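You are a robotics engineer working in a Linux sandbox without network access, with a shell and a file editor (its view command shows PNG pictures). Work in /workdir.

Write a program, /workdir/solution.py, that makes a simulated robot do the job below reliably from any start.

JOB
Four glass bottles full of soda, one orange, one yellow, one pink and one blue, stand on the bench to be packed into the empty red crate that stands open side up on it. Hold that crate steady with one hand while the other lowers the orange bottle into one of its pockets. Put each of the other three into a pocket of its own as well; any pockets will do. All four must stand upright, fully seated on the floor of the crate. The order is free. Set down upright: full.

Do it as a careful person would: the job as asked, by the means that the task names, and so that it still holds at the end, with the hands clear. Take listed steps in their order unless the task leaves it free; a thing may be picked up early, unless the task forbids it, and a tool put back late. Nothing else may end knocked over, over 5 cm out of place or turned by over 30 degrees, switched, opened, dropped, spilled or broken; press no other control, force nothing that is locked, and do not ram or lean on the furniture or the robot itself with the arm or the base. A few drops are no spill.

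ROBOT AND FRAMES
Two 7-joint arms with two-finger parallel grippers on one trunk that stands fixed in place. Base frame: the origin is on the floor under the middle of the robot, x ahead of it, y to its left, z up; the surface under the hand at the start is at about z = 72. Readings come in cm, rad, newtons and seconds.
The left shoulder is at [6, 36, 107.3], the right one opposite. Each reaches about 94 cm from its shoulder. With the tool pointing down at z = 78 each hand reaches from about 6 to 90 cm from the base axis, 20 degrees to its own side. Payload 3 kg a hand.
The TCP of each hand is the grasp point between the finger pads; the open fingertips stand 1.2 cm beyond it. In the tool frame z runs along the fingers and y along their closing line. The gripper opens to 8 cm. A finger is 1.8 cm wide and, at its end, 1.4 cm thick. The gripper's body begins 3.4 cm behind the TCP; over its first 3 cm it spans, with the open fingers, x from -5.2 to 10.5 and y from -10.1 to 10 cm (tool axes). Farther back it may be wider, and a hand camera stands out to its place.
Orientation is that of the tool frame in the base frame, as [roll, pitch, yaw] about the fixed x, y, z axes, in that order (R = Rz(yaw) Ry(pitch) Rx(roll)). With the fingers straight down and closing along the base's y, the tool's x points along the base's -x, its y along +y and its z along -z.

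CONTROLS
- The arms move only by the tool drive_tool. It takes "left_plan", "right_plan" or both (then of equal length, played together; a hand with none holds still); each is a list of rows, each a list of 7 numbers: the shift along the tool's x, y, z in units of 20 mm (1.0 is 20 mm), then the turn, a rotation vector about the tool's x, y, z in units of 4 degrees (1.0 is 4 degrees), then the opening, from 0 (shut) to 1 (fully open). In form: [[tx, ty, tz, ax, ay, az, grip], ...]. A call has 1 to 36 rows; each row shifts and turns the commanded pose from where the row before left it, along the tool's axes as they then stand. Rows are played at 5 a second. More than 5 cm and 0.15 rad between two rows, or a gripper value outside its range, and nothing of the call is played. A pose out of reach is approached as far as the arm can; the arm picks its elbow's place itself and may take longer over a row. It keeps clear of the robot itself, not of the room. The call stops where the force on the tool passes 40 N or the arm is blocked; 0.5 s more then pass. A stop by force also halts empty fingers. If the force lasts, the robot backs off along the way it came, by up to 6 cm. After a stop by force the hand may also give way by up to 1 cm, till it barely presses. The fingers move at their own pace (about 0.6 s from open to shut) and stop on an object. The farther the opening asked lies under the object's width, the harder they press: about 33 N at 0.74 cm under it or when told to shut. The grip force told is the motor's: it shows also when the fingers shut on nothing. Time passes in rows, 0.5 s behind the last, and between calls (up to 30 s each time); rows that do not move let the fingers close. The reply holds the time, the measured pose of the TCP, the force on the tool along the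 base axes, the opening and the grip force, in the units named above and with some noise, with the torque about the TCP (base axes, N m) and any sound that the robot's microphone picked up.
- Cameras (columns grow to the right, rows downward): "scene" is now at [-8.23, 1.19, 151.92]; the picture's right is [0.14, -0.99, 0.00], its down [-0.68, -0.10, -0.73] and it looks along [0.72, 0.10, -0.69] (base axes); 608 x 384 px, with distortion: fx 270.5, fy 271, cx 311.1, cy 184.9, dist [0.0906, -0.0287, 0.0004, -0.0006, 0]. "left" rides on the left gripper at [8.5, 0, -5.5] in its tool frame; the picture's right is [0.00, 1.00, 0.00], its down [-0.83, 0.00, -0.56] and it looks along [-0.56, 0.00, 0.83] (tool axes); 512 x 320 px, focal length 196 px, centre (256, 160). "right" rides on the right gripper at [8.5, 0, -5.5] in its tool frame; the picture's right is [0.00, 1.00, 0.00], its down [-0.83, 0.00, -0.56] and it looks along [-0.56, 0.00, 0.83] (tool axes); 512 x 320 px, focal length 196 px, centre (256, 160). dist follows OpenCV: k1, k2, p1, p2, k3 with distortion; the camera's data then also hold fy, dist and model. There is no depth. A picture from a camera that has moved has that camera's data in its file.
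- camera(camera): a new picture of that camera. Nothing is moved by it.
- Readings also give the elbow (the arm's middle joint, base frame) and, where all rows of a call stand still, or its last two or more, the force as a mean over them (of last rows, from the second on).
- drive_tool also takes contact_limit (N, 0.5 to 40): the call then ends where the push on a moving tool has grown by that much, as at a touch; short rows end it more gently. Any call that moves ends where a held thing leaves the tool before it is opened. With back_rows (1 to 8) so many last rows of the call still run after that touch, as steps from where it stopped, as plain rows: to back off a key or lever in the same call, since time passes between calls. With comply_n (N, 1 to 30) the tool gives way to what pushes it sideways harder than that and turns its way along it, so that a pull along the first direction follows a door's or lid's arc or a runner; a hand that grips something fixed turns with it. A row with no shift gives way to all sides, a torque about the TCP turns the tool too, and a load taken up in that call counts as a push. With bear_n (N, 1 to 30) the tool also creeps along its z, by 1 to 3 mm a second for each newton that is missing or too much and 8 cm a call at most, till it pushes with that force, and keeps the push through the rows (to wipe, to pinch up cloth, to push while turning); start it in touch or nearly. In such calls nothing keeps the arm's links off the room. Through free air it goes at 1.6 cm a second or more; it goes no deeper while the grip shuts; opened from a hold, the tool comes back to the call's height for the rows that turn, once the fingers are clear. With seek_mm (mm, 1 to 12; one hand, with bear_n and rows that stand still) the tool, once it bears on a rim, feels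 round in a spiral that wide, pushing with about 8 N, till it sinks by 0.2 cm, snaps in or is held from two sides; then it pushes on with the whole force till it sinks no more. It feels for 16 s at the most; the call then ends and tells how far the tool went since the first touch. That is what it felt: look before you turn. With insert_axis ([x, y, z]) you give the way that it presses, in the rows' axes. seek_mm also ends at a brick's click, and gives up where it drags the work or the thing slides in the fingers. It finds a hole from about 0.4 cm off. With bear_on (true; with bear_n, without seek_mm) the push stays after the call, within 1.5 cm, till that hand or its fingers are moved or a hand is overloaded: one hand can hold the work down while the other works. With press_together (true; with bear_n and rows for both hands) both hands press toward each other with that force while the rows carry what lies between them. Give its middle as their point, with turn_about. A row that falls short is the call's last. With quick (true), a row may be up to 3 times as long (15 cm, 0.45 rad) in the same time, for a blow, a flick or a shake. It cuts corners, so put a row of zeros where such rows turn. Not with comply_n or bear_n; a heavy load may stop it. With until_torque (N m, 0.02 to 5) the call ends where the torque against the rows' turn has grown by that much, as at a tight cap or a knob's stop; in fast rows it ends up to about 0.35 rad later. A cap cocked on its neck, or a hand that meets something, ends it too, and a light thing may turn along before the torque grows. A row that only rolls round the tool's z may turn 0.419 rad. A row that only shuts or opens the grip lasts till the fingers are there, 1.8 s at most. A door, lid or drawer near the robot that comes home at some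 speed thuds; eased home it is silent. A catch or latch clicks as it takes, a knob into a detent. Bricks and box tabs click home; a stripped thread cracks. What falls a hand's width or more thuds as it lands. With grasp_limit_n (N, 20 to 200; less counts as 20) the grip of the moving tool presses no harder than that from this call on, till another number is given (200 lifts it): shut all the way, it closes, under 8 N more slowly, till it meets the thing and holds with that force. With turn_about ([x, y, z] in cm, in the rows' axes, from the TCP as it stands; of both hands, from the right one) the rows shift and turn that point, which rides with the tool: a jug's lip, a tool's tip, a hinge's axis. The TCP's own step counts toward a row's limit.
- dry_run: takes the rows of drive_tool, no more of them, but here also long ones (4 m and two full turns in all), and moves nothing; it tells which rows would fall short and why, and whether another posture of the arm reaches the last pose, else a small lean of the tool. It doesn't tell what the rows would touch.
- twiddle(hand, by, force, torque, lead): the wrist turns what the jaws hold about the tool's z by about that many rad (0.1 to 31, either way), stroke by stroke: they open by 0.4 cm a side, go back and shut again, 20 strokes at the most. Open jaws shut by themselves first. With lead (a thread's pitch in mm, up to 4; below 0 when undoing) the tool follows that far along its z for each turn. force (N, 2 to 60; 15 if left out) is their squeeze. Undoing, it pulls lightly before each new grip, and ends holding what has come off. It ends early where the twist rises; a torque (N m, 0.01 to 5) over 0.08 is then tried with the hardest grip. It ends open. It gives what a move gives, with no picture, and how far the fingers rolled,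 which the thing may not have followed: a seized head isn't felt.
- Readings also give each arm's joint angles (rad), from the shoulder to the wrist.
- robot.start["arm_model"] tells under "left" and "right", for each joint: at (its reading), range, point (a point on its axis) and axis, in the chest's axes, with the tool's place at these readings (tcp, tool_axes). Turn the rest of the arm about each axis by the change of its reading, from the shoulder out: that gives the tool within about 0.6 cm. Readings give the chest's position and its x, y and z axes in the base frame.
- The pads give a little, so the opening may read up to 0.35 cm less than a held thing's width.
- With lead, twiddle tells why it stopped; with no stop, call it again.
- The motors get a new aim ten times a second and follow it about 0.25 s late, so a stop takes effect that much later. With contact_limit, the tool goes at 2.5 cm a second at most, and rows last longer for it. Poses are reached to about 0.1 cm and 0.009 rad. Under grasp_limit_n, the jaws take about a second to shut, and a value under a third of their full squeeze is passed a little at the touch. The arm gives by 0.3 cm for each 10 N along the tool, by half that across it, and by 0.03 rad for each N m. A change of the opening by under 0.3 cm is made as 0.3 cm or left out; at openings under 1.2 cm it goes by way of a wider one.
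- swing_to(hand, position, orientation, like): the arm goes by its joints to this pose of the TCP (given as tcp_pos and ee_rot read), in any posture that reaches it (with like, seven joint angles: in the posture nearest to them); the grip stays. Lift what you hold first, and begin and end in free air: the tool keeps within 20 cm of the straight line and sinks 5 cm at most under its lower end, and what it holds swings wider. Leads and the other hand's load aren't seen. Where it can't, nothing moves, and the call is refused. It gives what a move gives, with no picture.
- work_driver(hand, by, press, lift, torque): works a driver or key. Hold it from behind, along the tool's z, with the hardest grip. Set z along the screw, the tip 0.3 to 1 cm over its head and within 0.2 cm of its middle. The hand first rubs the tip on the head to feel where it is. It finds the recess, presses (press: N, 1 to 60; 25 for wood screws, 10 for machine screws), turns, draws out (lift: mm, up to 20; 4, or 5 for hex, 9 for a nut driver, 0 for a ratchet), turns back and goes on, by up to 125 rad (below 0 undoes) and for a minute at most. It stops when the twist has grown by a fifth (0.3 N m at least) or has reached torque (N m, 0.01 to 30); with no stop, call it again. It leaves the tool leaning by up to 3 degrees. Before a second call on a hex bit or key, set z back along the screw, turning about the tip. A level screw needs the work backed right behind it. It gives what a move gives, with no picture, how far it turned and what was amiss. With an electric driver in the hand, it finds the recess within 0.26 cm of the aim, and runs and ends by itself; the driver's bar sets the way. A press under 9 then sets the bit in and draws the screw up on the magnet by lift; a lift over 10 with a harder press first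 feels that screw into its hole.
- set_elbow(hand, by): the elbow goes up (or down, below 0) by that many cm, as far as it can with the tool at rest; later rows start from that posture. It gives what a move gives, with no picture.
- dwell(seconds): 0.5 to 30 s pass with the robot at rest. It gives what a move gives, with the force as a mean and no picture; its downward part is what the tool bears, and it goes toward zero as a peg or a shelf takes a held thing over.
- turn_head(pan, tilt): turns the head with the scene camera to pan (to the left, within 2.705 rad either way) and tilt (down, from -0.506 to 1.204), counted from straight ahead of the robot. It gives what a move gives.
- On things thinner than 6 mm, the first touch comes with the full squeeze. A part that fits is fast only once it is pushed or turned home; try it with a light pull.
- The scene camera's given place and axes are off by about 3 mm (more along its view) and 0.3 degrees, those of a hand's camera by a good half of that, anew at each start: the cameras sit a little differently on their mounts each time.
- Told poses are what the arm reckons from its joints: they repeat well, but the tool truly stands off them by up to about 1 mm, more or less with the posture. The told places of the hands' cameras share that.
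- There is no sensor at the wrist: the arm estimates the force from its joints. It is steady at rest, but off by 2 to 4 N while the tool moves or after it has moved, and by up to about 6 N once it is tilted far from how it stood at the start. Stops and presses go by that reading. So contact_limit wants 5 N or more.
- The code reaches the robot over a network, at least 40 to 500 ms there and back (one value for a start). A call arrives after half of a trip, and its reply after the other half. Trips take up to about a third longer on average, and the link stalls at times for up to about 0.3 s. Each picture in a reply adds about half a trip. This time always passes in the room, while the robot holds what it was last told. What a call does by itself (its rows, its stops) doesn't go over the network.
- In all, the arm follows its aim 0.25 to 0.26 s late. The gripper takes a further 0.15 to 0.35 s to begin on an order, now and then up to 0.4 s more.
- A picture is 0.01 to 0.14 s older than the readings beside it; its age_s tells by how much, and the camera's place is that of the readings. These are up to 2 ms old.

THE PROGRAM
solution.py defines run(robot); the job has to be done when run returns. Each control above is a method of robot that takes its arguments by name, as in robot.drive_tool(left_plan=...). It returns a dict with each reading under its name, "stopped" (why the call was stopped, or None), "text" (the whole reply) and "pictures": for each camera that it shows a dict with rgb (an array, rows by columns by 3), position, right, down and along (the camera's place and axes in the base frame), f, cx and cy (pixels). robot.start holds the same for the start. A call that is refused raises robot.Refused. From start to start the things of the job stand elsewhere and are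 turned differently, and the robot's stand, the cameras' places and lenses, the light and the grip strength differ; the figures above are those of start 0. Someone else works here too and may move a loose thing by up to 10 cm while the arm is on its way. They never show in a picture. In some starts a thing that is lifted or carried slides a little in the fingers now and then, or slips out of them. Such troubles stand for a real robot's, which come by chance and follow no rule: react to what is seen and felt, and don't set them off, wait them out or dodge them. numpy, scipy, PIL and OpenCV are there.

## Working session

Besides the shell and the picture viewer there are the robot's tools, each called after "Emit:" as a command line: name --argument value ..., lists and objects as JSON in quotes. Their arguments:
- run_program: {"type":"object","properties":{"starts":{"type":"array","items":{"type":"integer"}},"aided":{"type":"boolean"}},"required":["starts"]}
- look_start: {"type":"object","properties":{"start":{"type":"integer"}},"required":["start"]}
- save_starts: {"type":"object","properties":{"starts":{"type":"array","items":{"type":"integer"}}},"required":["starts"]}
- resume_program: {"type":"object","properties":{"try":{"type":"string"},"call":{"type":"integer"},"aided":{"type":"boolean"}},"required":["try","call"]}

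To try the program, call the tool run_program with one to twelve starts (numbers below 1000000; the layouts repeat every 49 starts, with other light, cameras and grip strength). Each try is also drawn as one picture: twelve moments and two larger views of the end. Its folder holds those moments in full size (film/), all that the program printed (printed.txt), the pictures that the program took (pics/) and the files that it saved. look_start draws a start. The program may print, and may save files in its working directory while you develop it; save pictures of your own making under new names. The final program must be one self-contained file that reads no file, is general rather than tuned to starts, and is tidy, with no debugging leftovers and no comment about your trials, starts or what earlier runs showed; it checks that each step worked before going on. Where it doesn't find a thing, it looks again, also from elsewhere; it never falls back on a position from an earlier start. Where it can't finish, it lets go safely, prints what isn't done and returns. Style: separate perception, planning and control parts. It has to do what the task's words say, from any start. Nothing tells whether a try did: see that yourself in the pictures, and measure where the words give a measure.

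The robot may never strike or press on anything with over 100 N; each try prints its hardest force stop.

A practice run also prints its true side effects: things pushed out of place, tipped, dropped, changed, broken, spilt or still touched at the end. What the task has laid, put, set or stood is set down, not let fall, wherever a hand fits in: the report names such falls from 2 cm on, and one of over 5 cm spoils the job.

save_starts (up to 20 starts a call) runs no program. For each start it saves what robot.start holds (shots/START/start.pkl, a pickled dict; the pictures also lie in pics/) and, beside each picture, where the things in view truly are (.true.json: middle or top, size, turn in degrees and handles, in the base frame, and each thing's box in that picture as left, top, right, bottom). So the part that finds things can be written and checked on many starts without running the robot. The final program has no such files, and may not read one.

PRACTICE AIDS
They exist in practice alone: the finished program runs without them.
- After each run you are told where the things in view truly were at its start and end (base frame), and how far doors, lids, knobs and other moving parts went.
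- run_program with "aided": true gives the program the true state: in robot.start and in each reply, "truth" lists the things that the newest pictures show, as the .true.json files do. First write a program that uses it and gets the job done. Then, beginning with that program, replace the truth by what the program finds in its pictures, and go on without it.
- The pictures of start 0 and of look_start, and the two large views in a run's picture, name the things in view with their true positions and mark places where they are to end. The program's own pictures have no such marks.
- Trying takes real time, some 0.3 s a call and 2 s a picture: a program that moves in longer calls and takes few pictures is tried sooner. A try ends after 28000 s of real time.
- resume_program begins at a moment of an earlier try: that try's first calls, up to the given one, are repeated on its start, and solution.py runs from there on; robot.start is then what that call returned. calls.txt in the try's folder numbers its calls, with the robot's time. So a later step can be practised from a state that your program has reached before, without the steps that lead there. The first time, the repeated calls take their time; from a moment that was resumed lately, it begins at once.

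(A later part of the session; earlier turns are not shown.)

```bash
cd /workdir && cat src/a_head.py src/b_percept.py
```

```text
"""Pack four soda bottles into the empty red crate.

Parts: known shapes, perception (pictures to poses), planning (poses to paths)
and control (paths to robot calls).  Lengths are in cm, angles in rad.
"""
from collections import namedtuple
from contextlib import suppress
from dataclasses import dataclass, field

import cv2
import numpy as np
from scipy.optimize import linear_sum_assignment
from scipy.spatial.transform import Rotation

# ---------------------------------------------------------------------------
# Known shapes
# ---------------------------------------------------------------------------

UP = np.array([0.0, 0.0, 1.0])
BENCH = 72.0
HANDS = ("left", "right")
COLOURS = ("orange", "yellow", "pink", "blue")

# Crate, in its own frame: origin under its middle, x along its length.
CRATE_HALF = np.array([21.65, 14.8])
CRATE_HEIGHT = 35.0
WALL = 0.9
CRATE_FLOOR = 0.8
DIVIDER_TOP = 10.8
POST_TOP = 18.0
PITCH = 6.8
RIM = BENCH + CRATE_HEIGHT
POCKETS = [(i, j) for i in range(6) for j in range(4)]
# Where the windows are, along the wall and up it: first in the end walls, then in the side walls.
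WINDOW_SPANS = (((-10.0, -1.2), (1.2, 10.0)), ((-17.55, -8.3), (-5.15, 5.15), (8.3, 17.55)))
WINDOW_HEIGHTS = (((9.2, 21.95), (26.2, 30.95)), ((9.2, 21.95), (24.7, 30.7)))

# Bottle, as (height over its foot, radius).
BOTTLE_HEIGHT = 22.8
BOTTLE_PROFILE = ((0.0, 2.9), (8.0, 2.9), (14.0, 2.5), (19.5, 1.95), (22.8, 1.85))
SODA_PROFILE = ((6.2, 2.5), (10.5, 2.42), (14.2, 2.05))
# Circles that show sharply from near by: height, radius, the arc seen to each side, weight.
BOTTLE_MARKS = ((14.25, 2.05, np.pi, 1.0), (21.35, 1.13, np.pi, 0.4), (21.35, 0.7, np.pi, 0.3),
                (21.0, 1.13, 1.1, 0.2), (6.9, 2.9, 0.9, 0.3), (2.45, 2.9, 0.9, 0.3))
NECK = 20.5


def unit(v):
    return v / np.maximum(np.linalg.norm(v, axis=-1, keepdims=True), 1e-9)


def level(angle):
    """Horizontal unit vectors with the given headings."""
    return np.stack([np.cos(angle), np.sin(angle), np.zeros_like(angle)], axis=-1)


@dataclass
class Crate:
    """A crate standing on the bench."""
    x: float
    y: float
    yaw: float

    @property
    def origin(self):
        return np.array([self.x, self.y, BENCH])

    @property
    def axes(self):
        return np.array([level(self.yaw), level(self.yaw + np.pi / 2), UP])

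    def local(self, points):
        return (points - self.origin) @ self.axes.T

    def world(self, points):
        return np.asarray(points) @ self.axes + self.origin

    def seat(self, pocket):
        """The middle of a pocket's floor."""
        return self.world([(pocket[0] - 2.5) * PITCH, (pocket[1] - 1.5) * PITCH, CRATE_FLOOR])


@dataclass
class Bottle:
    """A bottle: the middle of its foot and the direction from foot to mouth."""
    foot: np.ndarray
    axis: np.ndarray = field(default_factory=UP.copy)

    def at(self, height):
        return self.foot + np.multiply.outer(height, self.axis)

    def rings(self, profile, count):
        """Points round the bottle at each (height, radius) of a profile."""
        side = unit(np.cross(self.axis, [0.6, 0.8, 0.0]))
        angle = np.linspace(0, 2 * np.pi, count, endpoint=False)
        circle = np.outer(np.cos(angle), side) + np.outer(np.sin(angle), np.cross(self.axis, side))
        return np.array([self.at(height) + radius * circle for height, radius in profile])


@dataclass
class Scene:
    """What is known of the bench."""
    crate: Crate
    neighbours: list
    bottles: dict = field(default_factory=dict)
    packed: dict = field(default_factory=dict)


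# ---------------------------------------------------------------------------
# Perception
# ---------------------------------------------------------------------------

# Colour classes: hue range in degrees, width of its soft edge, least saturation.
PAINTS = {
    "red crate": (-4.0, 9.0, 2.0, 0.50),
    "orange crate": (8.5, 19.0, 2.0, 0.55),
    "orange": (22.0, 39.0, 4.0, 0.58),
    "yellow": (43.0, 75.0, 6.0, 0.32),
    "pink": (-40.0, -3.0, 4.0, 0.33),
    "blue": (200.0, 232.0, 10.0, 0.36),
}
# The least move that views from afar can tell, and the farthest that is looked for.
LEAST_MOVE, FARTHEST_MOVE = 1.6, 13.0
# Scores of a bottle in views from afar: worth a closer look, and beyond doubt.
FAINT_SCORE, CLEAR_SCORE = 0.06, 0.22
# How far a held bottle's shift and slant may be off before that counts against it.
HANG_SPREAD = np.array([0.8, 0.8, 8.0, 0.5, 0.1])


def ramp(value, middle, width):
    return np.clip((value - middle) / width + 0.5, 0.0, 1.0)


class View:
    """One picture, with its camera and its colour classes."""

    def __init__(self, picture):
        self.origin = np.array(picture["position"], float)
        self.axes = np.array([picture[k] for k in ("right", "down", "along")], float)
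        self.focal = np.array([picture["f"], picture.get("fy", picture["f"])], float)
        self.centre = np.array([picture["cx"], picture["cy"]], float) - 0.5
        self.lens = np.zeros(5) if picture.get("dist") is None else np.array(picture["dist"], float)
        self.rgb = np.asarray(picture["rgb"], np.float32) / 255
        self.hsv = cv2.cvtColor(cv2.GaussianBlur(self.rgb, (0, 0), 0.6), cv2.COLOR_RGB2HSV)
        tone = cv2.GaussianBlur(np.log(self.rgb + 0.12), (0, 0), 0.8)
        du, dv = cv2.Sobel(tone, -1, 1, 0, scale=1 / 8), cv2.Sobel(tone, -1, 0, 1, scale=1 / 8)
        self.structure = np.stack([du * du, du * dv, dv * dv], axis=-1).sum(axis=2)
        self.usable = np.ones(self.rgb.shape[:2], np.float32)
        self.masks = {}

    def mask(self, paint):
        if paint not in self.masks:
            low, high, soft, saturation = PAINTS[paint]
            hue = (self.hsv[..., 0] + 60) % 360 - 60
            self.masks[paint] = (ramp(hue, low, soft) * ramp(-hue, -high, soft)
                                 * ramp(self.hsv[..., 1], saturation, 0.12) * ramp(self.hsv[..., 2], 0.12, 0.06))
        return self.masks[paint]

    def project(self, points):
        """Pixels of points; those behind or far beside the camera land outside the picture."""
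        local = (points - self.origin) @ self.axes.T
        depth = np.maximum(local[..., 2], 1e-3)
        x, y = np.clip(local[..., 0] / depth, -2, 2), np.clip(local[..., 1] / depth, -2, 2)
        k1, k2, p1, p2, k3 = self.lens
        r2 = np.minimum(x * x + y * y, 2.5)
        gain = 1 + r2 * (k1 + r2 * (k2 + r2 * k3))
        bent = np.stack([x * gain + 2 * p1 * x * y + p2 * (r2 + 2 * x * x),
                         y * gain + 2 * p2 * x * y + p1 * (r2 + 2 * y * y)], axis=-1)
        return bent * self.focal + self.centre

    @staticmethod
    def sample(image, pixels):
        """Bilinear samples of an image at a 2-D array of pixels; zero outside it."""
        return cv2.remap(image, np.asarray(pixels, np.float32), None, cv2.INTER_LINEAR)

    def block(self, points):
        """Leave out the part of the picture that a convex body covers."""
        hull = cv2.convexHull(np.round(self.project(points.reshape(-1, 3))).astype(np.int32))
        cv2.fillConvexPoly(self.usable, hull, 0.0)

    def block_balls(self, centres, radii):
        """Leave out the parts of the picture that balls in front of the camera cover."""
        angle = np.linspace(0, 2 * np.pi, 12, endpoint=False)[:, None]
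        for centre, radius in zip(centres, radii):
            if (centre - self.origin) @ self.axes[2] > radius:
                ray = unit(centre - self.origin)
                side = unit(np.cross(ray, self.axes[1]))
                self.block(centre + radius * (np.cos(angle) * side + np.sin(angle) * np.cross(ray, side)))


def crate_hides(crate, origin, points, beyond=False, windows=True):
    """Whether the crate cuts the sight lines from origin to points (or, with beyond, through them)."""
    start = crate.local(origin)
    ray = crate.local(points) - start
    ray = np.where(np.abs(ray) < 1e-6, 1e-6, ray)
    end = np.inf if beyond else 1.0
    hidden = np.zeros(ray.shape[:-1], bool)
    for normal, along in ((0, 1), (1, 0)):
        for face in np.outer([-1, 1], [CRATE_HALF[normal], CRATE_HALF[normal] - WALL]).ravel():
            t = (face - start[normal]) / ray[..., normal]
            s, z = start[along] + t * ray[..., along], start[2] + t * ray[..., 2]
            window = (windows & np.any([(s > a) & (s < b) for a, b in WINDOW_SPANS[normal]], axis=0)
                      & np.any([(z > a) & (z < b) for a, b in WINDOW_HEIGHTS[normal]], axis=0))
            hidden |= (t > 0) & (t < end) & (np.abs(s) < CRATE_HALF[along]) & (z > 0) & (z < CRATE_HEIGHT) & ~window
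    t = (DIVIDER_TOP - start[2]) / ray[..., 2]
    over_pockets = np.all(np.abs(start[:2] + t[..., None] * ray[..., :2]) < CRATE_HALF, axis=-1)
    return hidden | ((t > 0) & (t < end) & over_pockets)


def crate_edges(windows):
    """Points on a crate's straight edges in its own frame, with the edges' directions."""
    points, directions = [], []

    def edge(normal, face, first, last, trim):
        order = [0, 1, 2] if normal == 0 else [1, 0, 2]
        a, b = np.array([face, *first])[order], np.array([face, *last])[order]
        length = np.linalg.norm(b - a)
        for distance in np.linspace(trim, length - trim, max(2, int(length / 1.3))):
            points.append(a + (b - a) * distance / length)
            directions.append((b - a) / length)

    for normal, along in ((0, 1), (1, 0)):
        half = CRATE_HALF[along]
        for sign in (-1, 1):
            outer = sign * CRATE_HALF[normal]
            for z in (0.0, CRATE_HEIGHT):
                edge(normal, outer, (-half, z), (half, z), 1.5)
            corner = (half if normal == 0 else -half) * sign
            edge(normal, outer, (corner, 0.0), (corner, CRATE_HEIGHT), 1.5)
            for face in (outer, outer - sign * WALL) if windows else ():
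                for a, b in WINDOW_SPANS[normal]:
                    for low, high in WINDOW_HEIGHTS[normal]:
                        for z in (low, high):
                            edge(normal, face, (a, z), (b, z), 2.2)
                        for s in (a, b):
                            edge(normal, face, (s, low), (s, high), 2.2)
    return np.array(points), np.array(directions)


def find_steps(view, mask, pixels, normals, reach):
    """Along each outward normal, how far off the mask ends (px) and how clearly."""
    spacing, span = 0.5, 5
    offsets = np.arange(-reach - span * spacing, reach + (span + 0.5) * spacing, spacing)
    line = pixels[:, None] + offsets[:, None] * normals[:, None]
    value, usable = view.sample(mask, line), view.sample(view.usable, line)
    kernel = np.r_[np.ones(span), 0.0, -np.ones(span)][None] / span
    step = cv2.filter2D(value, -1, kernel) * (cv2.erode(usable, np.ones((1, 2 * span + 1))) > 0.99)
    best = span + np.argmax((step * (1 - 0.3 * np.abs(offsets) / reach))[:, span:-span], axis=1)
    rows = np.arange(len(pixels))
    # The edge lies where the colour itself changes fastest, close to the mask's end.
    change = np.linalg.norm(np.gradient(view.sample(view.rgb, line), axis=1), axis=2)
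    near = best[:, None] + np.arange(-3, 4)
    weight = change[rows[:, None], near] ** 3 + 1e-12
    return (weight * offsets[near]).sum(axis=1) / weight.sum(axis=1), ramp(step[rows, best], 0.5, 0.3)


def fit_outline(values, prior, views, outline, paint, reaches):
    """Adjust pose values until a model's outline lies on the colour edges in the views.

    outline(values, view) gives a function from values to the outline's points, and their
    outward normals in the picture.  prior is how far each value is expected to be off.
    Gives the values and their support: the share of the outline that lies on an edge.
    """
    values = np.array(values, float)
    first, stiffness = values.copy(), np.diag(1 / np.square(prior))
    for reach in reaches:
        slopes, offsets, weights = [np.zeros((0, len(values)))], [np.zeros(0)], [np.zeros(0)]
        for view in views:
            place, normals = outline(values, view)
            pixels = view.project(place(values))
            seen = view.sample(view.usable, pixels[None])[0] > 0.99 if len(pixels) else np.zeros(0, bool)
            if seen.any():
                moved = [view.project(place(values + nudge)) - pixels for nudge in 1e-3 * np.eye(len(values))]
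                slopes.append(1e3 * np.einsum("knd,nd->nk", moved, normals)[seen])
                offset, weight = find_steps(view, view.mask(paint), pixels[seen], normals[seen], reach)
                offsets.append(offset)
                weights.append(weight)
        slope, offset, weight = map(np.concatenate, (slopes, offsets, weights))
        change = np.zeros(len(values))
        for scale in np.geomspace(reach, max(0.7, reach / 5), 5):
            trust = weight / (1 + ((offset - slope @ change) / scale) ** 2) ** 2
            normal_matrix = (slope.T * trust) @ slope / 4 + stiffness
            change = np.linalg.solve(normal_matrix, slope.T @ (trust * offset) / 4 + stiffness @ (first - values))
        values += change
    support = np.sum(weight * (np.abs(offset - slope @ change) < 1.5)) / max(len(weight), 12)
    return values, float(support)


OPEN_CRATE_EDGES = crate_edges(windows=True)
PLAIN_CRATE_EDGES = crate_edges(windows=False)


def fit_crate(crate, views, paint="red crate", windows=True, reaches=(10, 6, 3, 2)):
    """The crate's pose refined against the views, and its support."""
    points, directions = OPEN_CRATE_EDGES if windows else PLAIN_CRATE_EDGES

    def outline(values, view):
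        guess = Crate(*values)
        at = guess.world(points)
        across = unit(np.cross(directions @ guess.axes, at - view.origin))
        ahead, behind = (crate_hides(guess, view.origin, at + s * across, beyond=True) for s in (0.1, -0.1))
        outward = across * np.where(behind, 1.0, -1.0)[:, None]
        free = (ahead != behind) & ~crate_hides(guess, view.origin, at + 0.8 * outward, beyond=True)
        pixels = view.project(at[free])
        tangent = unit(view.project(at[free] + 0.1 * directions[free] @ guess.axes) - pixels)
        normals = view.project(at[free] + 0.1 * outward[free]) - pixels
        normals = unit(normals - tangent * np.sum(normals * tangent, axis=1, keepdims=True))
        return (lambda v: Crate(*v).world(points[free])), normals

    values, support = fit_outline([crate.x, crate.y, crate.yaw], [5.0, 5.0, 0.3], views, outline, paint, reaches)
    return Crate(*values), support


def rectangle_band(yaw, inset, size=29):
    """A kernel, 1 cm a cell, that averages along the crate's outline moved inward by inset."""
    cell = np.arange(-size, size + 1.0)
    local = Crate(0.0, 0.0, yaw).axes[:2, :2] @ np.stack(np.meshgrid(cell, cell, indexing="ij")).reshape(2, -1)
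    depth = np.min(CRATE_HALF[:, None] - np.abs(local), axis=0).reshape(len(cell), -1)
    band = np.maximum(1 - np.abs(depth - inset), 0.0)
    return (band / band.sum()).astype(np.float32)


def search_crates(views, paint, count):
    """Rough poses of the crates of one colour, best first, from their top and bottom outlines."""
    xs, ys = np.arange(0.0, 140.0), np.arange(-125.0, 125.0)
    evidence = np.zeros((len(xs), len(ys)), np.float32)
    for z in (BENCH + 0.5, RIM - 0.5):
        plane = np.stack(np.meshgrid(xs, ys, [z], indexing="ij"), axis=-1)[:, :, 0]
        total, seen = 0.0, 0.5
        for view in views:
            pixels = view.project(plane)
            usable = view.sample(view.usable, pixels)
            total, seen = total + usable * (view.sample(view.mask(paint), pixels) - 0.4), seen + usable
        evidence += total / seen
    yaws = np.radians(np.arange(-90.0, 90.0, 3.0))
    scores = np.array([cv2.filter2D(evidence, -1, rectangle_band(yaw, 1.0) - 0.8 * rectangle_band(yaw, -2.0),
                                    borderType=cv2.BORDER_CONSTANT) for yaw in yaws])
    found = []
    for _ in range(count):
        k, i, j = np.unravel_index(np.argmax(scores), scores.shape)
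        found.append((Crate(xs[i], ys[j], yaws[k]), float(scores[k, i, j])))
        scores[:, np.hypot(*np.meshgrid(xs - xs[i], ys - ys[j], indexing="ij")) < 2 * CRATE_HALF[1]] = -np.inf
    return found


def soda_outline(bottle_from, hidden):
    """An outline function for fit_outline: the rim of the picture of a bottle's soda."""
    def outline(values, view):
        def rings(v):
            return bottle_from(v).rings(SODA_PROFILE, 48).reshape(-1, 3)

        pixels = view.project(rings(values))
        corners = cv2.convexHull(pixels.astype(np.float32), returnPoints=False).ravel()
        first, second = corners, np.roll(corners, -1)
        pieces = np.clip(np.linalg.norm(pixels[second] - pixels[first], axis=1) // 2, 1, 16).astype(int)
        share = np.concatenate([(np.arange(n) + 0.5) / n for n in pieces])[:, None]
        first, second = np.repeat(first, pieces), np.repeat(second, pieces)

        def points(v):
            at = rings(v)
            return at[first] * (1 - share) + at[second] * share

        normals = unit(pixels[second] - pixels[first])[:, ::-1] * [1, -1]
        normals *= np.sign(np.sum(normals * (pixels[first] - pixels.mean(axis=0)), axis=1, keepdims=True))
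        free = ~hidden(view, points(values))
        return (lambda v: points(v)[free]), normals[free]
    return outline


def hidden_by_crates(crate, neighbours):
    """A test of which points the crates hide from a view."""
    def hidden(view, points):
        return np.any([crate_hides(each, view.origin, points, windows=each is crate)
                       for each in [crate, *neighbours]], axis=0)
    return hidden


def soda_evidence(feet, axes, colour, views, hidden):
    """For many guessed bottles: how well the views show a soda column of that colour there."""
    column = feet[:, None] + np.linspace(7.5, 13.5, 4)[:, None] * axes[:, None]
    total, seen = 0.0, 0.5
    for view in views:
        ray = unit(column - view.origin)
        across = unit(np.cross(axes[:, None], ray))
        along = np.cross(ray, across)
        inside = np.concatenate([column + s * across for s in (-1.3, 0.0, 1.3)], axis=1)
        outside = np.concatenate([column - 4.2 * across, column + 4.2 * across,
                                  column[:, -1:] + 0.7 * axes[:, None] + 3.6 * along[:, -1:]], axis=1)
        pixels = view.project(inside)
        visible = view.sample(view.usable, pixels) * ~hidden(view, inside)
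        around = view.sample(view.mask(colour), view.project(outside)).mean(axis=1, keepdims=True)
        total = total + np.mean(visible * (view.sample(view.mask(colour), pixels) - around), axis=1)
        seen = seen + visible.mean(axis=1)
    return total / seen


def search_bottle(colour, views, crates, hidden, near=None, count=3):
    """The likeliest places of a bottle that stands on the bench, each with its evidence."""
    cells = np.stack(np.meshgrid(np.arange(22.0, 104.0), np.arange(-75.0, 75.0), [BENCH], indexing="ij"),
                     axis=-1)[:, :, 0]
    coloured = np.any([view.sample(view.mask(colour), view.project(cells + 11 * UP)) > 0.5 for view in views], axis=0)
    free = np.all([np.any(np.abs(crate.local(cells)[..., :2]) > CRATE_HALF + 1.5, axis=-1) for crate in crates], axis=0)
    if near:
        free &= np.linalg.norm(cells - near.foot, axis=-1) < FARTHEST_MOVE
    feet, found = cells[coloured & free], []
    if len(feet):
        evidence = soda_evidence(feet, np.tile(UP, (len(feet), 1)), colour, views, hidden)
        while len(found) < count and evidence.max() > 0.15:
            best = int(np.argmax(evidence))
            found.append((Bottle(feet[best]), float(evidence[best])))
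            evidence[np.linalg.norm(feet - feet[best], axis=1) < 6] = 0.0
    return found


def fit_standing_bottle(bottle, colour, views, hidden):
    """A standing bottle's place refined against the views, and its support."""
    def bottle_from(values):
        return Bottle(np.array([*values, bottle.foot[2]]))

    outline = soda_outline(bottle_from, hidden)
    values, support = fit_outline(bottle.foot[:2], [2.0, 2.0], views, outline, colour, reaches=(4, 2))
    return bottle_from(values), support


def circle_pixels(view, centres, axes, radius, arc):
    """Pixels along circles, each as far as the angle arc to either side of its point nearest the camera."""
    side = unit(np.cross(axes, view.origin - centres))[:, None]
    angle = np.linspace(-arc, arc, int(9 * arc) + 1)[:, None]
    outward = np.cos(angle) * np.cross(side, axes[:, None]) + np.sin(angle) * side
    return view.project(centres[:, None] + radius * outward)


def edge_evidence(view, curves):
    """For many curves of pixels: how clearly the picture has an edge along each, from -1 to 1."""
    u, v = np.moveaxis(unit(np.gradient(curves, axis=1)), -1, 0)
    uu, uv, vv = np.moveaxis(view.sample(view.structure, curves), -1, 0)
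    along = np.maximum(uu * u * u + 2 * uv * u * v + vv * v * v, 0)
    return np.tanh((np.sqrt(np.maximum(uu + vv - along, 0)) - np.sqrt(along)) / 0.12).mean(axis=1)


def mark_evidence(view, feet, axes, colour):
    """For many guessed bottles: how well a close view shows their soda's surface, stopper ring and label."""
    soda = view.sample(view.mask(colour), circle_pixels(view, feet + SODA_PROFILE[-1][0] * axes, axes, 1.7, np.pi))
    edges = sum(weight * edge_evidence(view, circle_pixels(view, feet + z * axes, axes, radius, arc))
                for z, radius, arc, weight in BOTTLE_MARKS)
    return 0.5 * soda.mean(axis=1) + edges


def best_on_grid(score, limits, steps):
    """The values with the best score within limits, by a grid that is refined twice, and that score."""
    best, limits, steps = np.zeros(len(steps)), np.array(limits, float), np.array(steps, float)
    for _ in range(3):
        grid = np.meshgrid(*[np.arange(low, high + 1e-6, step) for (low, high), step in zip(limits, steps)])
        trials = best + np.stack(grid, axis=-1).reshape(-1, len(steps))
        scores = np.concatenate([score(trials[first:first + 4000]) for first in range(0, len(trials), 4000)])
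        best, limits, steps = trials[np.argmax(scores)], np.outer(steps, [-1, 1]), steps / 2
    return best, float(scores.max())


def measure_standing_bottle(bottle, colour, view, reach):
    """A standing bottle's place from a close view, and the evidence for it."""
    def score(shifts):
        return mark_evidence(view, bottle.foot + shifts @ np.eye(2, 3), np.tile(UP, (len(shifts), 1)), colour)

    shift, evidence = best_on_grid(score, [(-reach, reach)] * 2, [0.1, 0.1])
    return Bottle(bottle.foot + shift @ np.eye(2, 3)), evidence


def measure_held_bottle(position, heading, colour, view):
    """How a bottle hangs in the jaws at a position, from that hand's view, and the evidence for it."""
    frame = np.array([level(heading), level(heading + np.pi / 2), UP])

    def bottles(values):
        axes = unit(UP + values[:, 3:] @ frame[:2])
        return position + values[:, :3] @ frame - NECK * axes, axes

    def score(values):
        return mark_evidence(view, *bottles(values), colour) - np.square(values / HANG_SPREAD).sum(axis=1)

    values, evidence = best_on_grid(score, [(-0.3, 0.3), (-0.1, 0.1), (-3.6, 0.6), (-0.24, 0.24), (0.0, 0.0)],
                                    [0.15, 0.1, 0.15, 0.012, 0.012])
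    (foot,), (axis,) = bottles(values[None])
    return Bottle(foot, axis), evidence
```

```bash
cd /workdir && cat src/b2_scene.py src/c_plan.py
```

```text
def crate_shift(before, after):
    """How far the crate's corners lie from where they were."""
    corners = np.array([[1, 1, 0], [1, -1, 0], [-1, 1, 0], [-1, -1, 0]]) * np.r_[CRATE_HALF, 0]
    return float(np.linalg.norm(after.world(corners) - before.world(corners), axis=1).max())


def find_crates(views):
    """The red crate to pack (or None) and the other crates on the bench."""
    red, others = [], []
    for paint, found in (("red crate", red), ("orange crate", others)):
        for rough, score in search_crates(views, paint, 3):
            crate, support = fit_crate(rough, views, paint, windows=paint == "red crate")
            if score * support > 0.14:
                found.append(crate)
    between_arms = [crate for crate in red if abs(crate.y) < 36]
    target = min(between_arms, key=lambda crate: np.hypot(crate.x, crate.y), default=None)
    return target, [crate for crate in red if crate is not target] + others


def find_bottle(colour, views, scene, near=None):
    """The likeliest bottle of a colour on the bench (or None) and its score."""
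    hidden = hidden_by_crates(scene.crate, scene.neighbours)
    best, best_score = None, FAINT_SCORE
    for rough, evidence in search_bottle(colour, views, [scene.crate, *scene.neighbours], hidden, near):
        bottle, support = fit_standing_bottle(rough, colour, views, hidden)
        if evidence * support > best_score:
            best, best_score = bottle, evidence * support
    return best, best_score


def with_crate(scene, crate):
    """The scene with the crate, and the bottles in it, at a new pose."""
    crate.yaw += np.pi * np.round((scene.crate.yaw - crate.yaw) / np.pi)
    seated = {colour: Bottle(crate.seat(pocket)) for colour, pocket in scene.packed.items()}
    return Scene(crate, scene.neighbours, {**scene.bottles, **seated}, scene.packed)


def read_scene(views, known):
    """The scene as the views show it (or None), and whether every bottle showed clearly.

    Of what is known, the packed bottles are kept, and the places of those that still stand there.
    """
    crate, neighbours = find_crates(views)
    if crate is None:
        return None, False
    known = known or Scene(crate, neighbours)
    scene, clear = with_crate(Scene(known.crate, neighbours, {}, known.packed), crate), True
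    for colour in COLOURS:
        if colour not in scene.packed:
            bottle, score = find_bottle(colour, views, scene)
            before, clear = known.bottles.get(colour), clear and score > CLEAR_SCORE
            if bottle:
                stayed = before and np.linalg.norm(bottle.foot - before.foot) < LEAST_MOVE
                scene.bottles[colour] = before if stayed else bottle
    return scene, clear


def track_scene(views, scene):
    """The scene brought up to date with new views, and the names of the things that have moved."""
    crate, support = fit_crate(scene.crate, views)
    if support < 0.55:
        crate = find_crates(views)[0] or scene.crate
    moved = ["crate"] if crate_shift(scene.crate, crate) > LEAST_MOVE else []
    tracked = with_crate(scene, crate if moved else scene.crate)
    for colour, before in scene.bottles.items():
        bottle, score = (None, 0.0) if colour in scene.packed else find_bottle(colour, views, tracked, near=before)
        if score > CLEAR_SCORE:
            old, new = soda_evidence(np.array([before.foot, bottle.foot]), np.array([before.axis, bottle.axis]),
                                     colour, views, hidden_by_crates(crate, scene.neighbours))
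            if old < 0.6 * new and np.linalg.norm(bottle.foot - before.foot) > LEAST_MOVE:
                tracked.bottles[colour] = bottle
                moved.append(f"{colour} bottle")
    return tracked, moved


# ---------------------------------------------------------------------------
# Planning
#
# A hand's pose is [x, y, z, heading, lean]: heading is where its camera side
# points, and lean tips its wrist toward that side, about the closing line.
# ---------------------------------------------------------------------------

SIDE = {"left": 1.0, "right": -1.0}
OTHER = {"left": "right", "right": "left"}
UPPER_ARM, FOREARM, FOREARM_BEND = 32.66, 39.28, 0.212
WRIST_BACK, WRIST_ASIDE = 20.7, 8.8
ROLL_RANGE = (-3.5, 1.93)
STRETCH_RANGE = (22.5, 70.6)

FREE_HEIGHT = RIM + 9.0
CARRY_HEIGHT = RIM + NECK + 3.0
ENTRY_RISE = POST_TOP - CRATE_FLOOR + 1.5
ENTRY_HEIGHT = BENCH + CRATE_FLOOR + ENTRY_RISE + NECK
HOLD_DEPTH = 1.0
BOTTLE_GAP, RELEASE_GAP, RIM_GAP = 6.4, 5.2, 5.0
LEAST_CLEARANCE, LEAST_ARM_GAP = 0.5, 2.0

Transfer = namedtuple("Transfer", "cost colour hand pocket grasp seat hold")


def shoulder(hand):
    return np.array([6.0, 36.0 * SIDE[hand], 107.3])


def make_pose(position, heading, lean):
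    position, heading, lean = np.asarray(position, float), np.asarray(heading)[..., None], np.asarray(lean)[..., None]
    shape = np.broadcast_shapes(position.shape[:-1], heading.shape[:-1], lean.shape[:-1])
    return np.concatenate([np.broadcast_to(p, shape + p.shape[-1:]) for p in (position, heading, lean)], axis=-1)


def at_height(poses, z):
    poses = np.array(poses, float)
    poses[..., 2] = z
    return poses


def tool_axes(poses):
    """The tool's x, y and z axes, as rows."""
    ahead, cos, sin = level(poses[..., 3]), np.cos(poses[..., 4:]), np.sin(poses[..., 4:])
    return np.stack([cos * ahead - sin * UP, np.cross(ahead, UP), -sin * ahead - cos * UP], axis=-2)


def from_tool(poses, points):
    return poses[..., None, :3] + points @ tool_axes(poses)


Posture = namedtuple("Posture", "elbow wrist forearm housing stretch roll")


def posture(hand, poses):
    """How the arm stands at the poses, with its elbow up."""
    axes, base = tool_axes(poses), shoulder(hand)
    x, z = axes[..., 0, :], axes[..., 2, :]
    back = poses[..., :3] - WRIST_BACK * z
    forearm = unit((back - base) * [1, 1, 0])
    for _ in range(5):
        outward = unit(forearm - z * np.sum(forearm * z, axis=-1, keepdims=True))
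        wrist = back - WRIST_ASIDE * outward
        stretch = np.linalg.norm(wrist - base, axis=-1, keepdims=True)
        line = (wrist - base) / stretch
        up = unit(UP - line * line[..., 2:])
        bend = np.arccos(np.clip((stretch ** 2 + FOREARM ** 2 - UPPER_ARM ** 2) / (2 * stretch * FOREARM), -1, 1))
        forearm = np.cos(bend + FOREARM_BEND) * line - np.sin(bend + FOREARM_BEND) * up
    elbow = wrist - FOREARM * (np.cos(bend) * line - np.sin(bend) * up)
    roll = np.arctan2(np.sum(np.cross(outward, x) * z, axis=-1), -np.sum(outward * x, axis=-1))
    rough = poses[..., 3] - np.pi - np.arctan2(line[..., 1], line[..., 0])
    roll += 2 * np.pi * np.round((rough - roll) / (2 * np.pi))
    return Posture(elbow, wrist, forearm, SIDE[hand] * np.cross(z, outward), stretch[..., 0], SIDE[hand] * roll)


def box_points(low, high, step=1.5):
    """Points on the faces of a box."""
    grid = np.stack(np.meshgrid(*[np.linspace(a, b, int(np.ceil((b - a) / step)) + 1) for a, b in zip(low, high)]), -1)
    grid = grid.reshape(-1, 3)
    return grid[np.any(np.isclose(grid, low) | np.isclose(grid, high), axis=1)]


def hand_points():
    """Points on the gripper's body, camera and flange, in the tool frame."""
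    body = box_points((-3.15, -10.2, -10.6), (3.15, 10.1, -3.4), 1.7)
    body[:, 0] *= np.interp(body[:, 2], [-8.0, -3.4], [1.0, 0.75]) * np.interp(np.abs(body[:, 1]), [4, 10], [1.0, 0.7])
    tip = Rotation.from_rotvec([0, -0.6, 0]).as_matrix()
    camera = box_points((-1.3, -1.3, -1.3), (1.3, 1.3, 1.3)) @ tip.T + [9.1, 0.0, -6.5]
    stalk = np.linspace([3.5, 0.0, -8.3], [7.5, 0.0, -6.6], 4)
    flange = np.array([[4.5 * np.cos(a), 4.5 * np.sin(a), z]
                       for a in np.arange(0, 2 * np.pi, np.pi / 10) for z in (-11.0, -13.0, -15.0, -17.0)])
    return np.vstack([body, camera, stalk, flange, box_points((-5.2, -2.0, -8.0), (-3.2, 2.0, -4.2), 2.0),
                      box_points((-2.0, 4.5, -15.0), (2.0, 10.0, -11.3), 2.0),
                      box_points((-1.0, -10.5, -12.5), (1.0, -4.5, -10.6), 2.0)])


HAND_POINTS = hand_points()
HAND_BALLS = np.array([[0, y, -7.0, 4.6] for y in (-7, -3.5, 0, 3.5, 7)]
                      + [[0, 0, -0.5, 3.0], [-3.5, 0, -6.2, 3.0], [9.1, 0, -6.5, 2.4], [5.5, 0, -8.0, 1.8],
                         [0, 0, -13.5, 5.2], [0, 7.3, -13.0, 3.0], [0, -7.5, -11.0, 3.0]])
COLUMN_BALLS = np.array([[0, 0, z, 4.7] for z in (-17.5, -21.5, -25.5)])
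# Balls round the wrist and forearm: back along the forearm, toward the wrist's housing, radius.
FOREARM_BALLS = np.array([[0, 0, 5.7], [0, 4.5, 5.7], [0, 8.5, 4.5], [6, 8.5, 4.0], [11, 8.0, 4.0], [16, 6.5, 4.5],
                          [21, 2.5, 6.0], [27, 0, 6.0], [33, 0, 6.0], [38, 0, 6.5]])


def finger_points(gap):
    tip = box_points((-0.9, gap / 2, -1.0), (0.9, gap / 2 + 1.4, 1.2), 2.2)
    root = box_points((-1.05, gap / 2 + 1.0, -3.4), (1.05, gap / 2 + 2.6, -2.0), 2.2)
    return np.vstack([tip, root, tip * [1, -1, 1], root * [1, -1, 1]])


def arm_balls(hand, poses, with_hand=False):
    """Centres and radii of balls that cover the arm from the elbow on."""
    arm = posture(hand, poses)
    on_tool = np.vstack([COLUMN_BALLS, HAND_BALLS]) if with_hand else COLUMN_BALLS
    forearm = (arm.wrist[..., None, :] - FOREARM_BALLS[:, :1] * arm.forearm[..., None, :]
               + FOREARM_BALLS[:, 1:2] * arm.housing[..., None, :])
    link = (arm.wrist + poses[..., :3] - WRIST_BACK * tool_axes(poses)[..., 2, :]) / 2
    joints = np.stack([link, arm.elbow], axis=-2)
    centres = np.concatenate([from_tool(poses, on_tool[:, :3]), forearm, joints], axis=-2)
    return centres, np.r_[on_tool[:, 3], FOREARM_BALLS[:, 2], 5.2, 7.0]


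def prism_distance(beside, above):
    return np.hypot(np.maximum(beside, 0), np.maximum(above, 0)) + np.minimum(np.maximum(beside, above), 0)


def crate_distance(crate, points, hollow):
    local = crate.local(points)
    beside = prism_distance(np.abs(local[..., 0]) - CRATE_HALF[0], np.abs(local[..., 1]) - CRATE_HALF[1])
    if not hollow:
        return prism_distance(beside, local[..., 2] - CRATE_HEIGHT - 0.5) - 0.4
    return np.minimum(prism_distance(np.maximum(beside, -beside - WALL), local[..., 2] - CRATE_HEIGHT),
                      prism_distance(beside, local[..., 2] - POST_TOP))


def bottle_distance(bottle, points):
    height = (points - bottle.foot) @ bottle.axis
    beside = np.linalg.norm(points - bottle.at(height), axis=-1) - np.interp(height, *zip(*BOTTLE_PROFILE))
    return prism_distance(beside, np.abs(height - BOTTLE_HEIGHT / 2) - BOTTLE_HEIGHT / 2)


def scene_distance(scene, points, skip=None):
    """How far points are from the crates and from the bottles but the one to skip."""
    distances = [crate_distance(scene.crate, points, hollow=True)]
    distances += [crate_distance(crate, points, hollow=False) for crate in scene.neighbours]
    distances += [bottle_distance(bottle, points) for colour, bottle in scene.bottles.items() if colour != skip]
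    return np.min(distances, axis=0)


def clearance(scene, hand, poses, gap=None, skip=None):
    """The least distance of hand and arm from the scene at each pose; without a gap, fingers don't count."""
    points = HAND_POINTS if gap is None else np.vstack([HAND_POINTS, finger_points(gap)])
    centres, radii = arm_balls(hand, poses)
    return np.minimum(scene_distance(scene, from_tool(poses, points), skip).min(axis=-1),
                      (scene_distance(scene, centres, skip) - radii).min(axis=-1))


def load_points(poses):
    """Points on a bottle that hangs upright from the poses."""
    shape = Bottle(-NECK * UP).rings(((0.0, 1.4), *BOTTLE_PROFILE[:-1]), 12).reshape(-1, 3)
    return poses[..., None, :3] + shape


def reachable(hand, poses):
    arm = posture(hand, poses)
    return ((arm.stretch > STRETCH_RANGE[0]) & (arm.stretch < STRETCH_RANGE[1] + 0.1)
            & (arm.roll > ROLL_RANGE[0]) & (arm.roll < ROLL_RANGE[1]))


def crowding(distance, least=LEAST_CLEARANCE, ample=3.0):
    return np.where(distance < least, np.inf, np.maximum(ample - distance, 0) ** 2)


def pose_cost(scene, hand, poses, gap=None, skip=None):
    """How awkward each of a list of poses is; infinite where it can't be taken."""
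    cost = np.full(len(poses), np.inf)
    good = reachable(hand, poses)
    poses, arm = poses[good], posture(hand, poses[good])
    cost[good] = (crowding(clearance(scene, hand, poses, gap, skip)) + (poses[:, 4] / 0.25) ** 2
                  + (np.maximum(arm.stretch - 67, 0) / 3) ** 2 + (np.maximum(27 - arm.stretch, 0) / 3) ** 2
                  + 0.1 * np.abs(arm.roll) + 4 * np.maximum(np.abs(arm.roll - np.mean(ROLL_RANGE)) - 2.4, 0))
    return cost


def within_reach(hand, poses):
    """The poses, drawn toward the shoulder as far as the arm's length requires."""
    poses = np.array(poses, float)
    for _ in range(5):
        excess = np.maximum(posture(hand, poses).stretch - STRETCH_RANGE[1], 0)
        poses[..., :3] += 1.15 * excess[..., None] * unit((shoulder(hand) - poses[..., :3]) * [1, 1, 0])
    return poses


def leg(hand, start, end):
    """Poses along a straight move, bent inward where it would be out of reach."""
    length = max(np.linalg.norm(end[:3] - start[:3]), 16 * np.abs(end[3:] - start[3:]).max())
    return within_reach(hand, np.linspace(start, end, int(length / 2) + 2))


def route(hand, start, end, height):
    """Three legs: from start up to a height, across, and down to end."""
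    first, second = at_height(start, max(height, start[2])), at_height(end, max(height, end[2]))
    across = leg(hand, within_reach(hand, first), within_reach(hand, second))
    return [leg(hand, start, first), across, leg(hand, second, end)]


def carry_cost(scene, colour, hand, grasp, seat):
    """How awkward the way of a bottle from its grasp into its seat is."""
    path = np.vstack(route(hand, grasp, at_height(seat, ENTRY_HEIGHT), CARRY_HEIGHT))
    whole = np.vstack([path, leg(hand, path[-1], seat)])
    if np.linalg.norm(path[-1, :2] - seat[:2]) > 0.05 or not reachable(hand, whole).all():
        return np.inf
    aside = np.linalg.norm(path[:, :2] - grasp[:2], axis=1) > 0.5
    aside &= np.linalg.norm(path[:, :2] - seat[:2], axis=1) > 0.5
    load = scene_distance(scene, load_points(path), colour).min(axis=1)
    return float(crowding(clearance(scene, hand, whole, RELEASE_GAP, colour).min())
                 + crowding(np.where(aside, load, load + 1.0).min(), least=1.2, ample=2.5))


def headings(hand, step):
    return np.pi + SIDE[hand] * np.arange(-4.6, 2.6, step)


def hold_options(scene, hand):
    """Ways to pinch the crate's rim from above, with their costs."""
    poses = []
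    for normal, along in ((0, 1), (1, 0)):
        limit = CRATE_HALF[along] - 3.8
        for sign in (-1, 1):
            for s in np.linspace(-limit, limit, 9):
                spot = np.array([0.0, 0.0, CRATE_HEIGHT - HOLD_DEPTH])
                spot[[normal, along]] = sign * (CRATE_HALF[normal] - WALL / 2), s
                turns = scene.crate.yaw + np.pi * (along / 2 + np.arange(-2, 4))
                poses.append(make_pose(scene.crate.world(spot), turns[:, None], np.radians(np.arange(-20, 21, 10))))
    poses = np.reshape(poses, (-1, 5))
    cost = 0.3 * pose_cost(scene, hand, poses)
    good = np.isfinite(cost) & reachable(hand, at_height(poses, RIM + 4))
    return poses[good], cost[good]


def arm_gap(hand, path, other_poses):
    """For each pose of the other arm, its least distance from this arm and its bottle along a path."""
    centres, radii = arm_balls(hand, path, with_hand=True)
    centres = np.concatenate([centres, path[:, None, :3] - np.outer([6, 12, 18], UP)], axis=1)
    radii = np.tile(np.r_[radii, 3.2, 3.6, 4.0], len(path))
    others, other_radii = arm_balls(OTHER[hand], other_poses, with_hand=True)
    return np.array([(np.linalg.norm(balls[:, None] - centres.reshape(-1, 3), axis=2)
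                      - other_radii[:, None] - radii).min() for balls in others])


def with_hold(transfer, holds):
    """The transfer with the best of the holds for the other hand."""
    poses, costs = holds
    if not len(poses):
        return transfer._replace(cost=np.inf)
    path = np.vstack(route(transfer.hand, transfer.grasp, transfer.seat, CARRY_HEIGHT))[::2]
    gap = arm_gap(transfer.hand, np.vstack([path, transfer.seat]), poses)
    costs = costs + 0.15 * crowding(gap, LEAST_ARM_GAP, 8.0)
    return transfer._replace(cost=transfer.cost + costs.min(), hold=poses[np.argmin(costs)])


def seat_options(scene, hand, lean, colour):
    """Poses that seat a bottle held with this lean in a free pocket: pockets, poses, costs."""
    pockets = [p for p in POCKETS if p not in scene.packed.values() and 0 < p[0] < 5 and 0 < p[1] < 3]
    places = np.array([scene.crate.seat(p) for p in pockets]) + NECK * UP
    turns = scene.crate.yaw + np.radians(np.arange(-180, 540, 7.5))
    turns = turns[(turns > headings(hand, 0.1).min()) & (turns < headings(hand, 0.1).max())]
    poses = make_pose(places[:, None], turns, lean).reshape(-1, 5)
    costs = pose_cost(scene, hand, poses, RELEASE_GAP, colour)
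    good = np.flatnonzero(np.isfinite(costs) & reachable(hand, at_height(poses, ENTRY_HEIGHT)))
    return [pockets[k // len(turns)] for k in good], poses[good], costs[good]


def transfer_options(scene, colour, hand, leans):
    """For each pocket that it can go to, the best ways to put a standing bottle there, cheapest first."""
    pairs = {}
    for lean in leans:
        grasps = make_pose(scene.bottles[colour].at(NECK), headings(hand, 0.1), lean)
        grasp_costs = pose_cost(scene, hand, grasps, BOTTLE_GAP, colour)
        if np.isfinite(grasp_costs).any():
            for pocket, seat, cost in zip(*seat_options(scene, hand, lean, colour)):
                total = cost + grasp_costs + 0.15 * np.abs(grasps[:, 3] - seat[3])
                best = np.argmin(total)
                transfer = Transfer(total[best], colour, hand, pocket, grasps[best], seat, hold=None)
                pairs.setdefault(pocket, []).append(transfer)
    options = {}
    for pocket, transfers in pairs.items():
        transfers = [t._replace(cost=t.cost + carry_cost(scene, colour, hand, t.grasp, t.seat))
                     for t in sorted(transfers, key=lambda t: t.cost)[:12]]
        options[pocket] = sorted([t for t in transfers if np.isfinite(t.cost)], key=lambda t: t.cost)
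    return {pocket: transfers for pocket, transfers in options.items() if transfers}


def best_transfers(scene, colour):
    """The best way of one bottle into each pocket that it can go to."""
    nearer = "left" if scene.bottles[colour].foot[1] > scene.crate.y else "right"
    for hand in (nearer, OTHER[nearer]):
        options = transfer_options(scene, colour, hand, np.radians([0, -6, 6, -12, 12, -18, 18]))
        if colour == "orange" and options:
            holds = hold_options(scene, OTHER[hand])
            options = {pocket: [with_hold(t, holds) for t in transfers[:3]] for pocket, transfers in options.items()}
        best = {pocket: min(transfers, key=lambda t: t.cost) for pocket, transfers in options.items()}
        best = {pocket: transfer for pocket, transfer in best.items() if np.isfinite(transfer.cost)}
        if best:
            return best
    return {}


def plan_packing(scene, colours):
    """Transfers that give as many of the bottles as possible a pocket each, at the least cost."""
    options = [best_transfers(scene, colour) for colour in colours]
    costs = np.array([[found[p].cost if p in found else 1e4 for p in POCKETS] for found in options])
    costs = costs.reshape(-1, len(POCKETS))
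    return [options[row][POCKETS[column]] for row, column in zip(*linear_sum_assignment(costs))
            if POCKETS[column] in options[row]]


def plan_held(scene, transfer, pose, taken):
    """The transfer of a bottle that is already in the hand, planned anew from a pose; or None."""
    options = sorted(zip(*seat_options(scene, transfer.hand, pose[4], transfer.colour)),
                     key=lambda option: option[2] + 5 * (option[0] in taken) + 0.15 * abs(option[1][3] - pose[3]))
    for pocket, seat, _ in options[:40]:
        if np.isfinite(carry_cost(scene, transfer.colour, transfer.hand, pose, seat)):
            return transfer._replace(pocket=pocket, seat=seat)
    return None


def plan_set_down(scene, colour, hand, pose, spots):
    """The best pose that stands a held bottle on one of some spots of the bench, or None."""
    poses = make_pose(np.array(spots)[:, None] + NECK * UP, headings(hand, 0.1), pose[4]).reshape(-1, 5)
    room = scene_distance(scene, load_points(poses), colour).min(axis=1)
    turn = np.abs(poses[:, 3] - pose[3])
    costs = pose_cost(scene, hand, poses, RELEASE_GAP, colour) + crowding(room, 1.0) + 0.15 * turn
    return poses[np.argmin(costs)] if np.isfinite(costs.min()) else None


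def placing_pose(scene, hand, held, foot, heading, lean):
    """The pose that has a held bottle's foot at a point: upright if there is room and reach, else with this lean."""
    poses = make_pose(np.zeros(3), heading, [np.arctan2(-held.axis[0], -held.axis[2]), lean])
    poses[:, :3] = foot - held.foot @ tool_axes(poses)
    lowest = poses[0, 2] - foot[2] + BENCH + CRATE_FLOOR
    ends = at_height(poses[[0, 0]], [lowest, lowest + ENTRY_RISE])
    return poses[0 if reachable(hand, ends).all() and clearance(scene, hand, ends).min() > 0.1 else 1]


def carried_along(pose, before, after):
    """A pose planned for the crate at one place, for the crate at another."""
    return make_pose(after.world(before.local(pose[:3])), pose[3] + after.yaw - before.yaw, pose[4])
```

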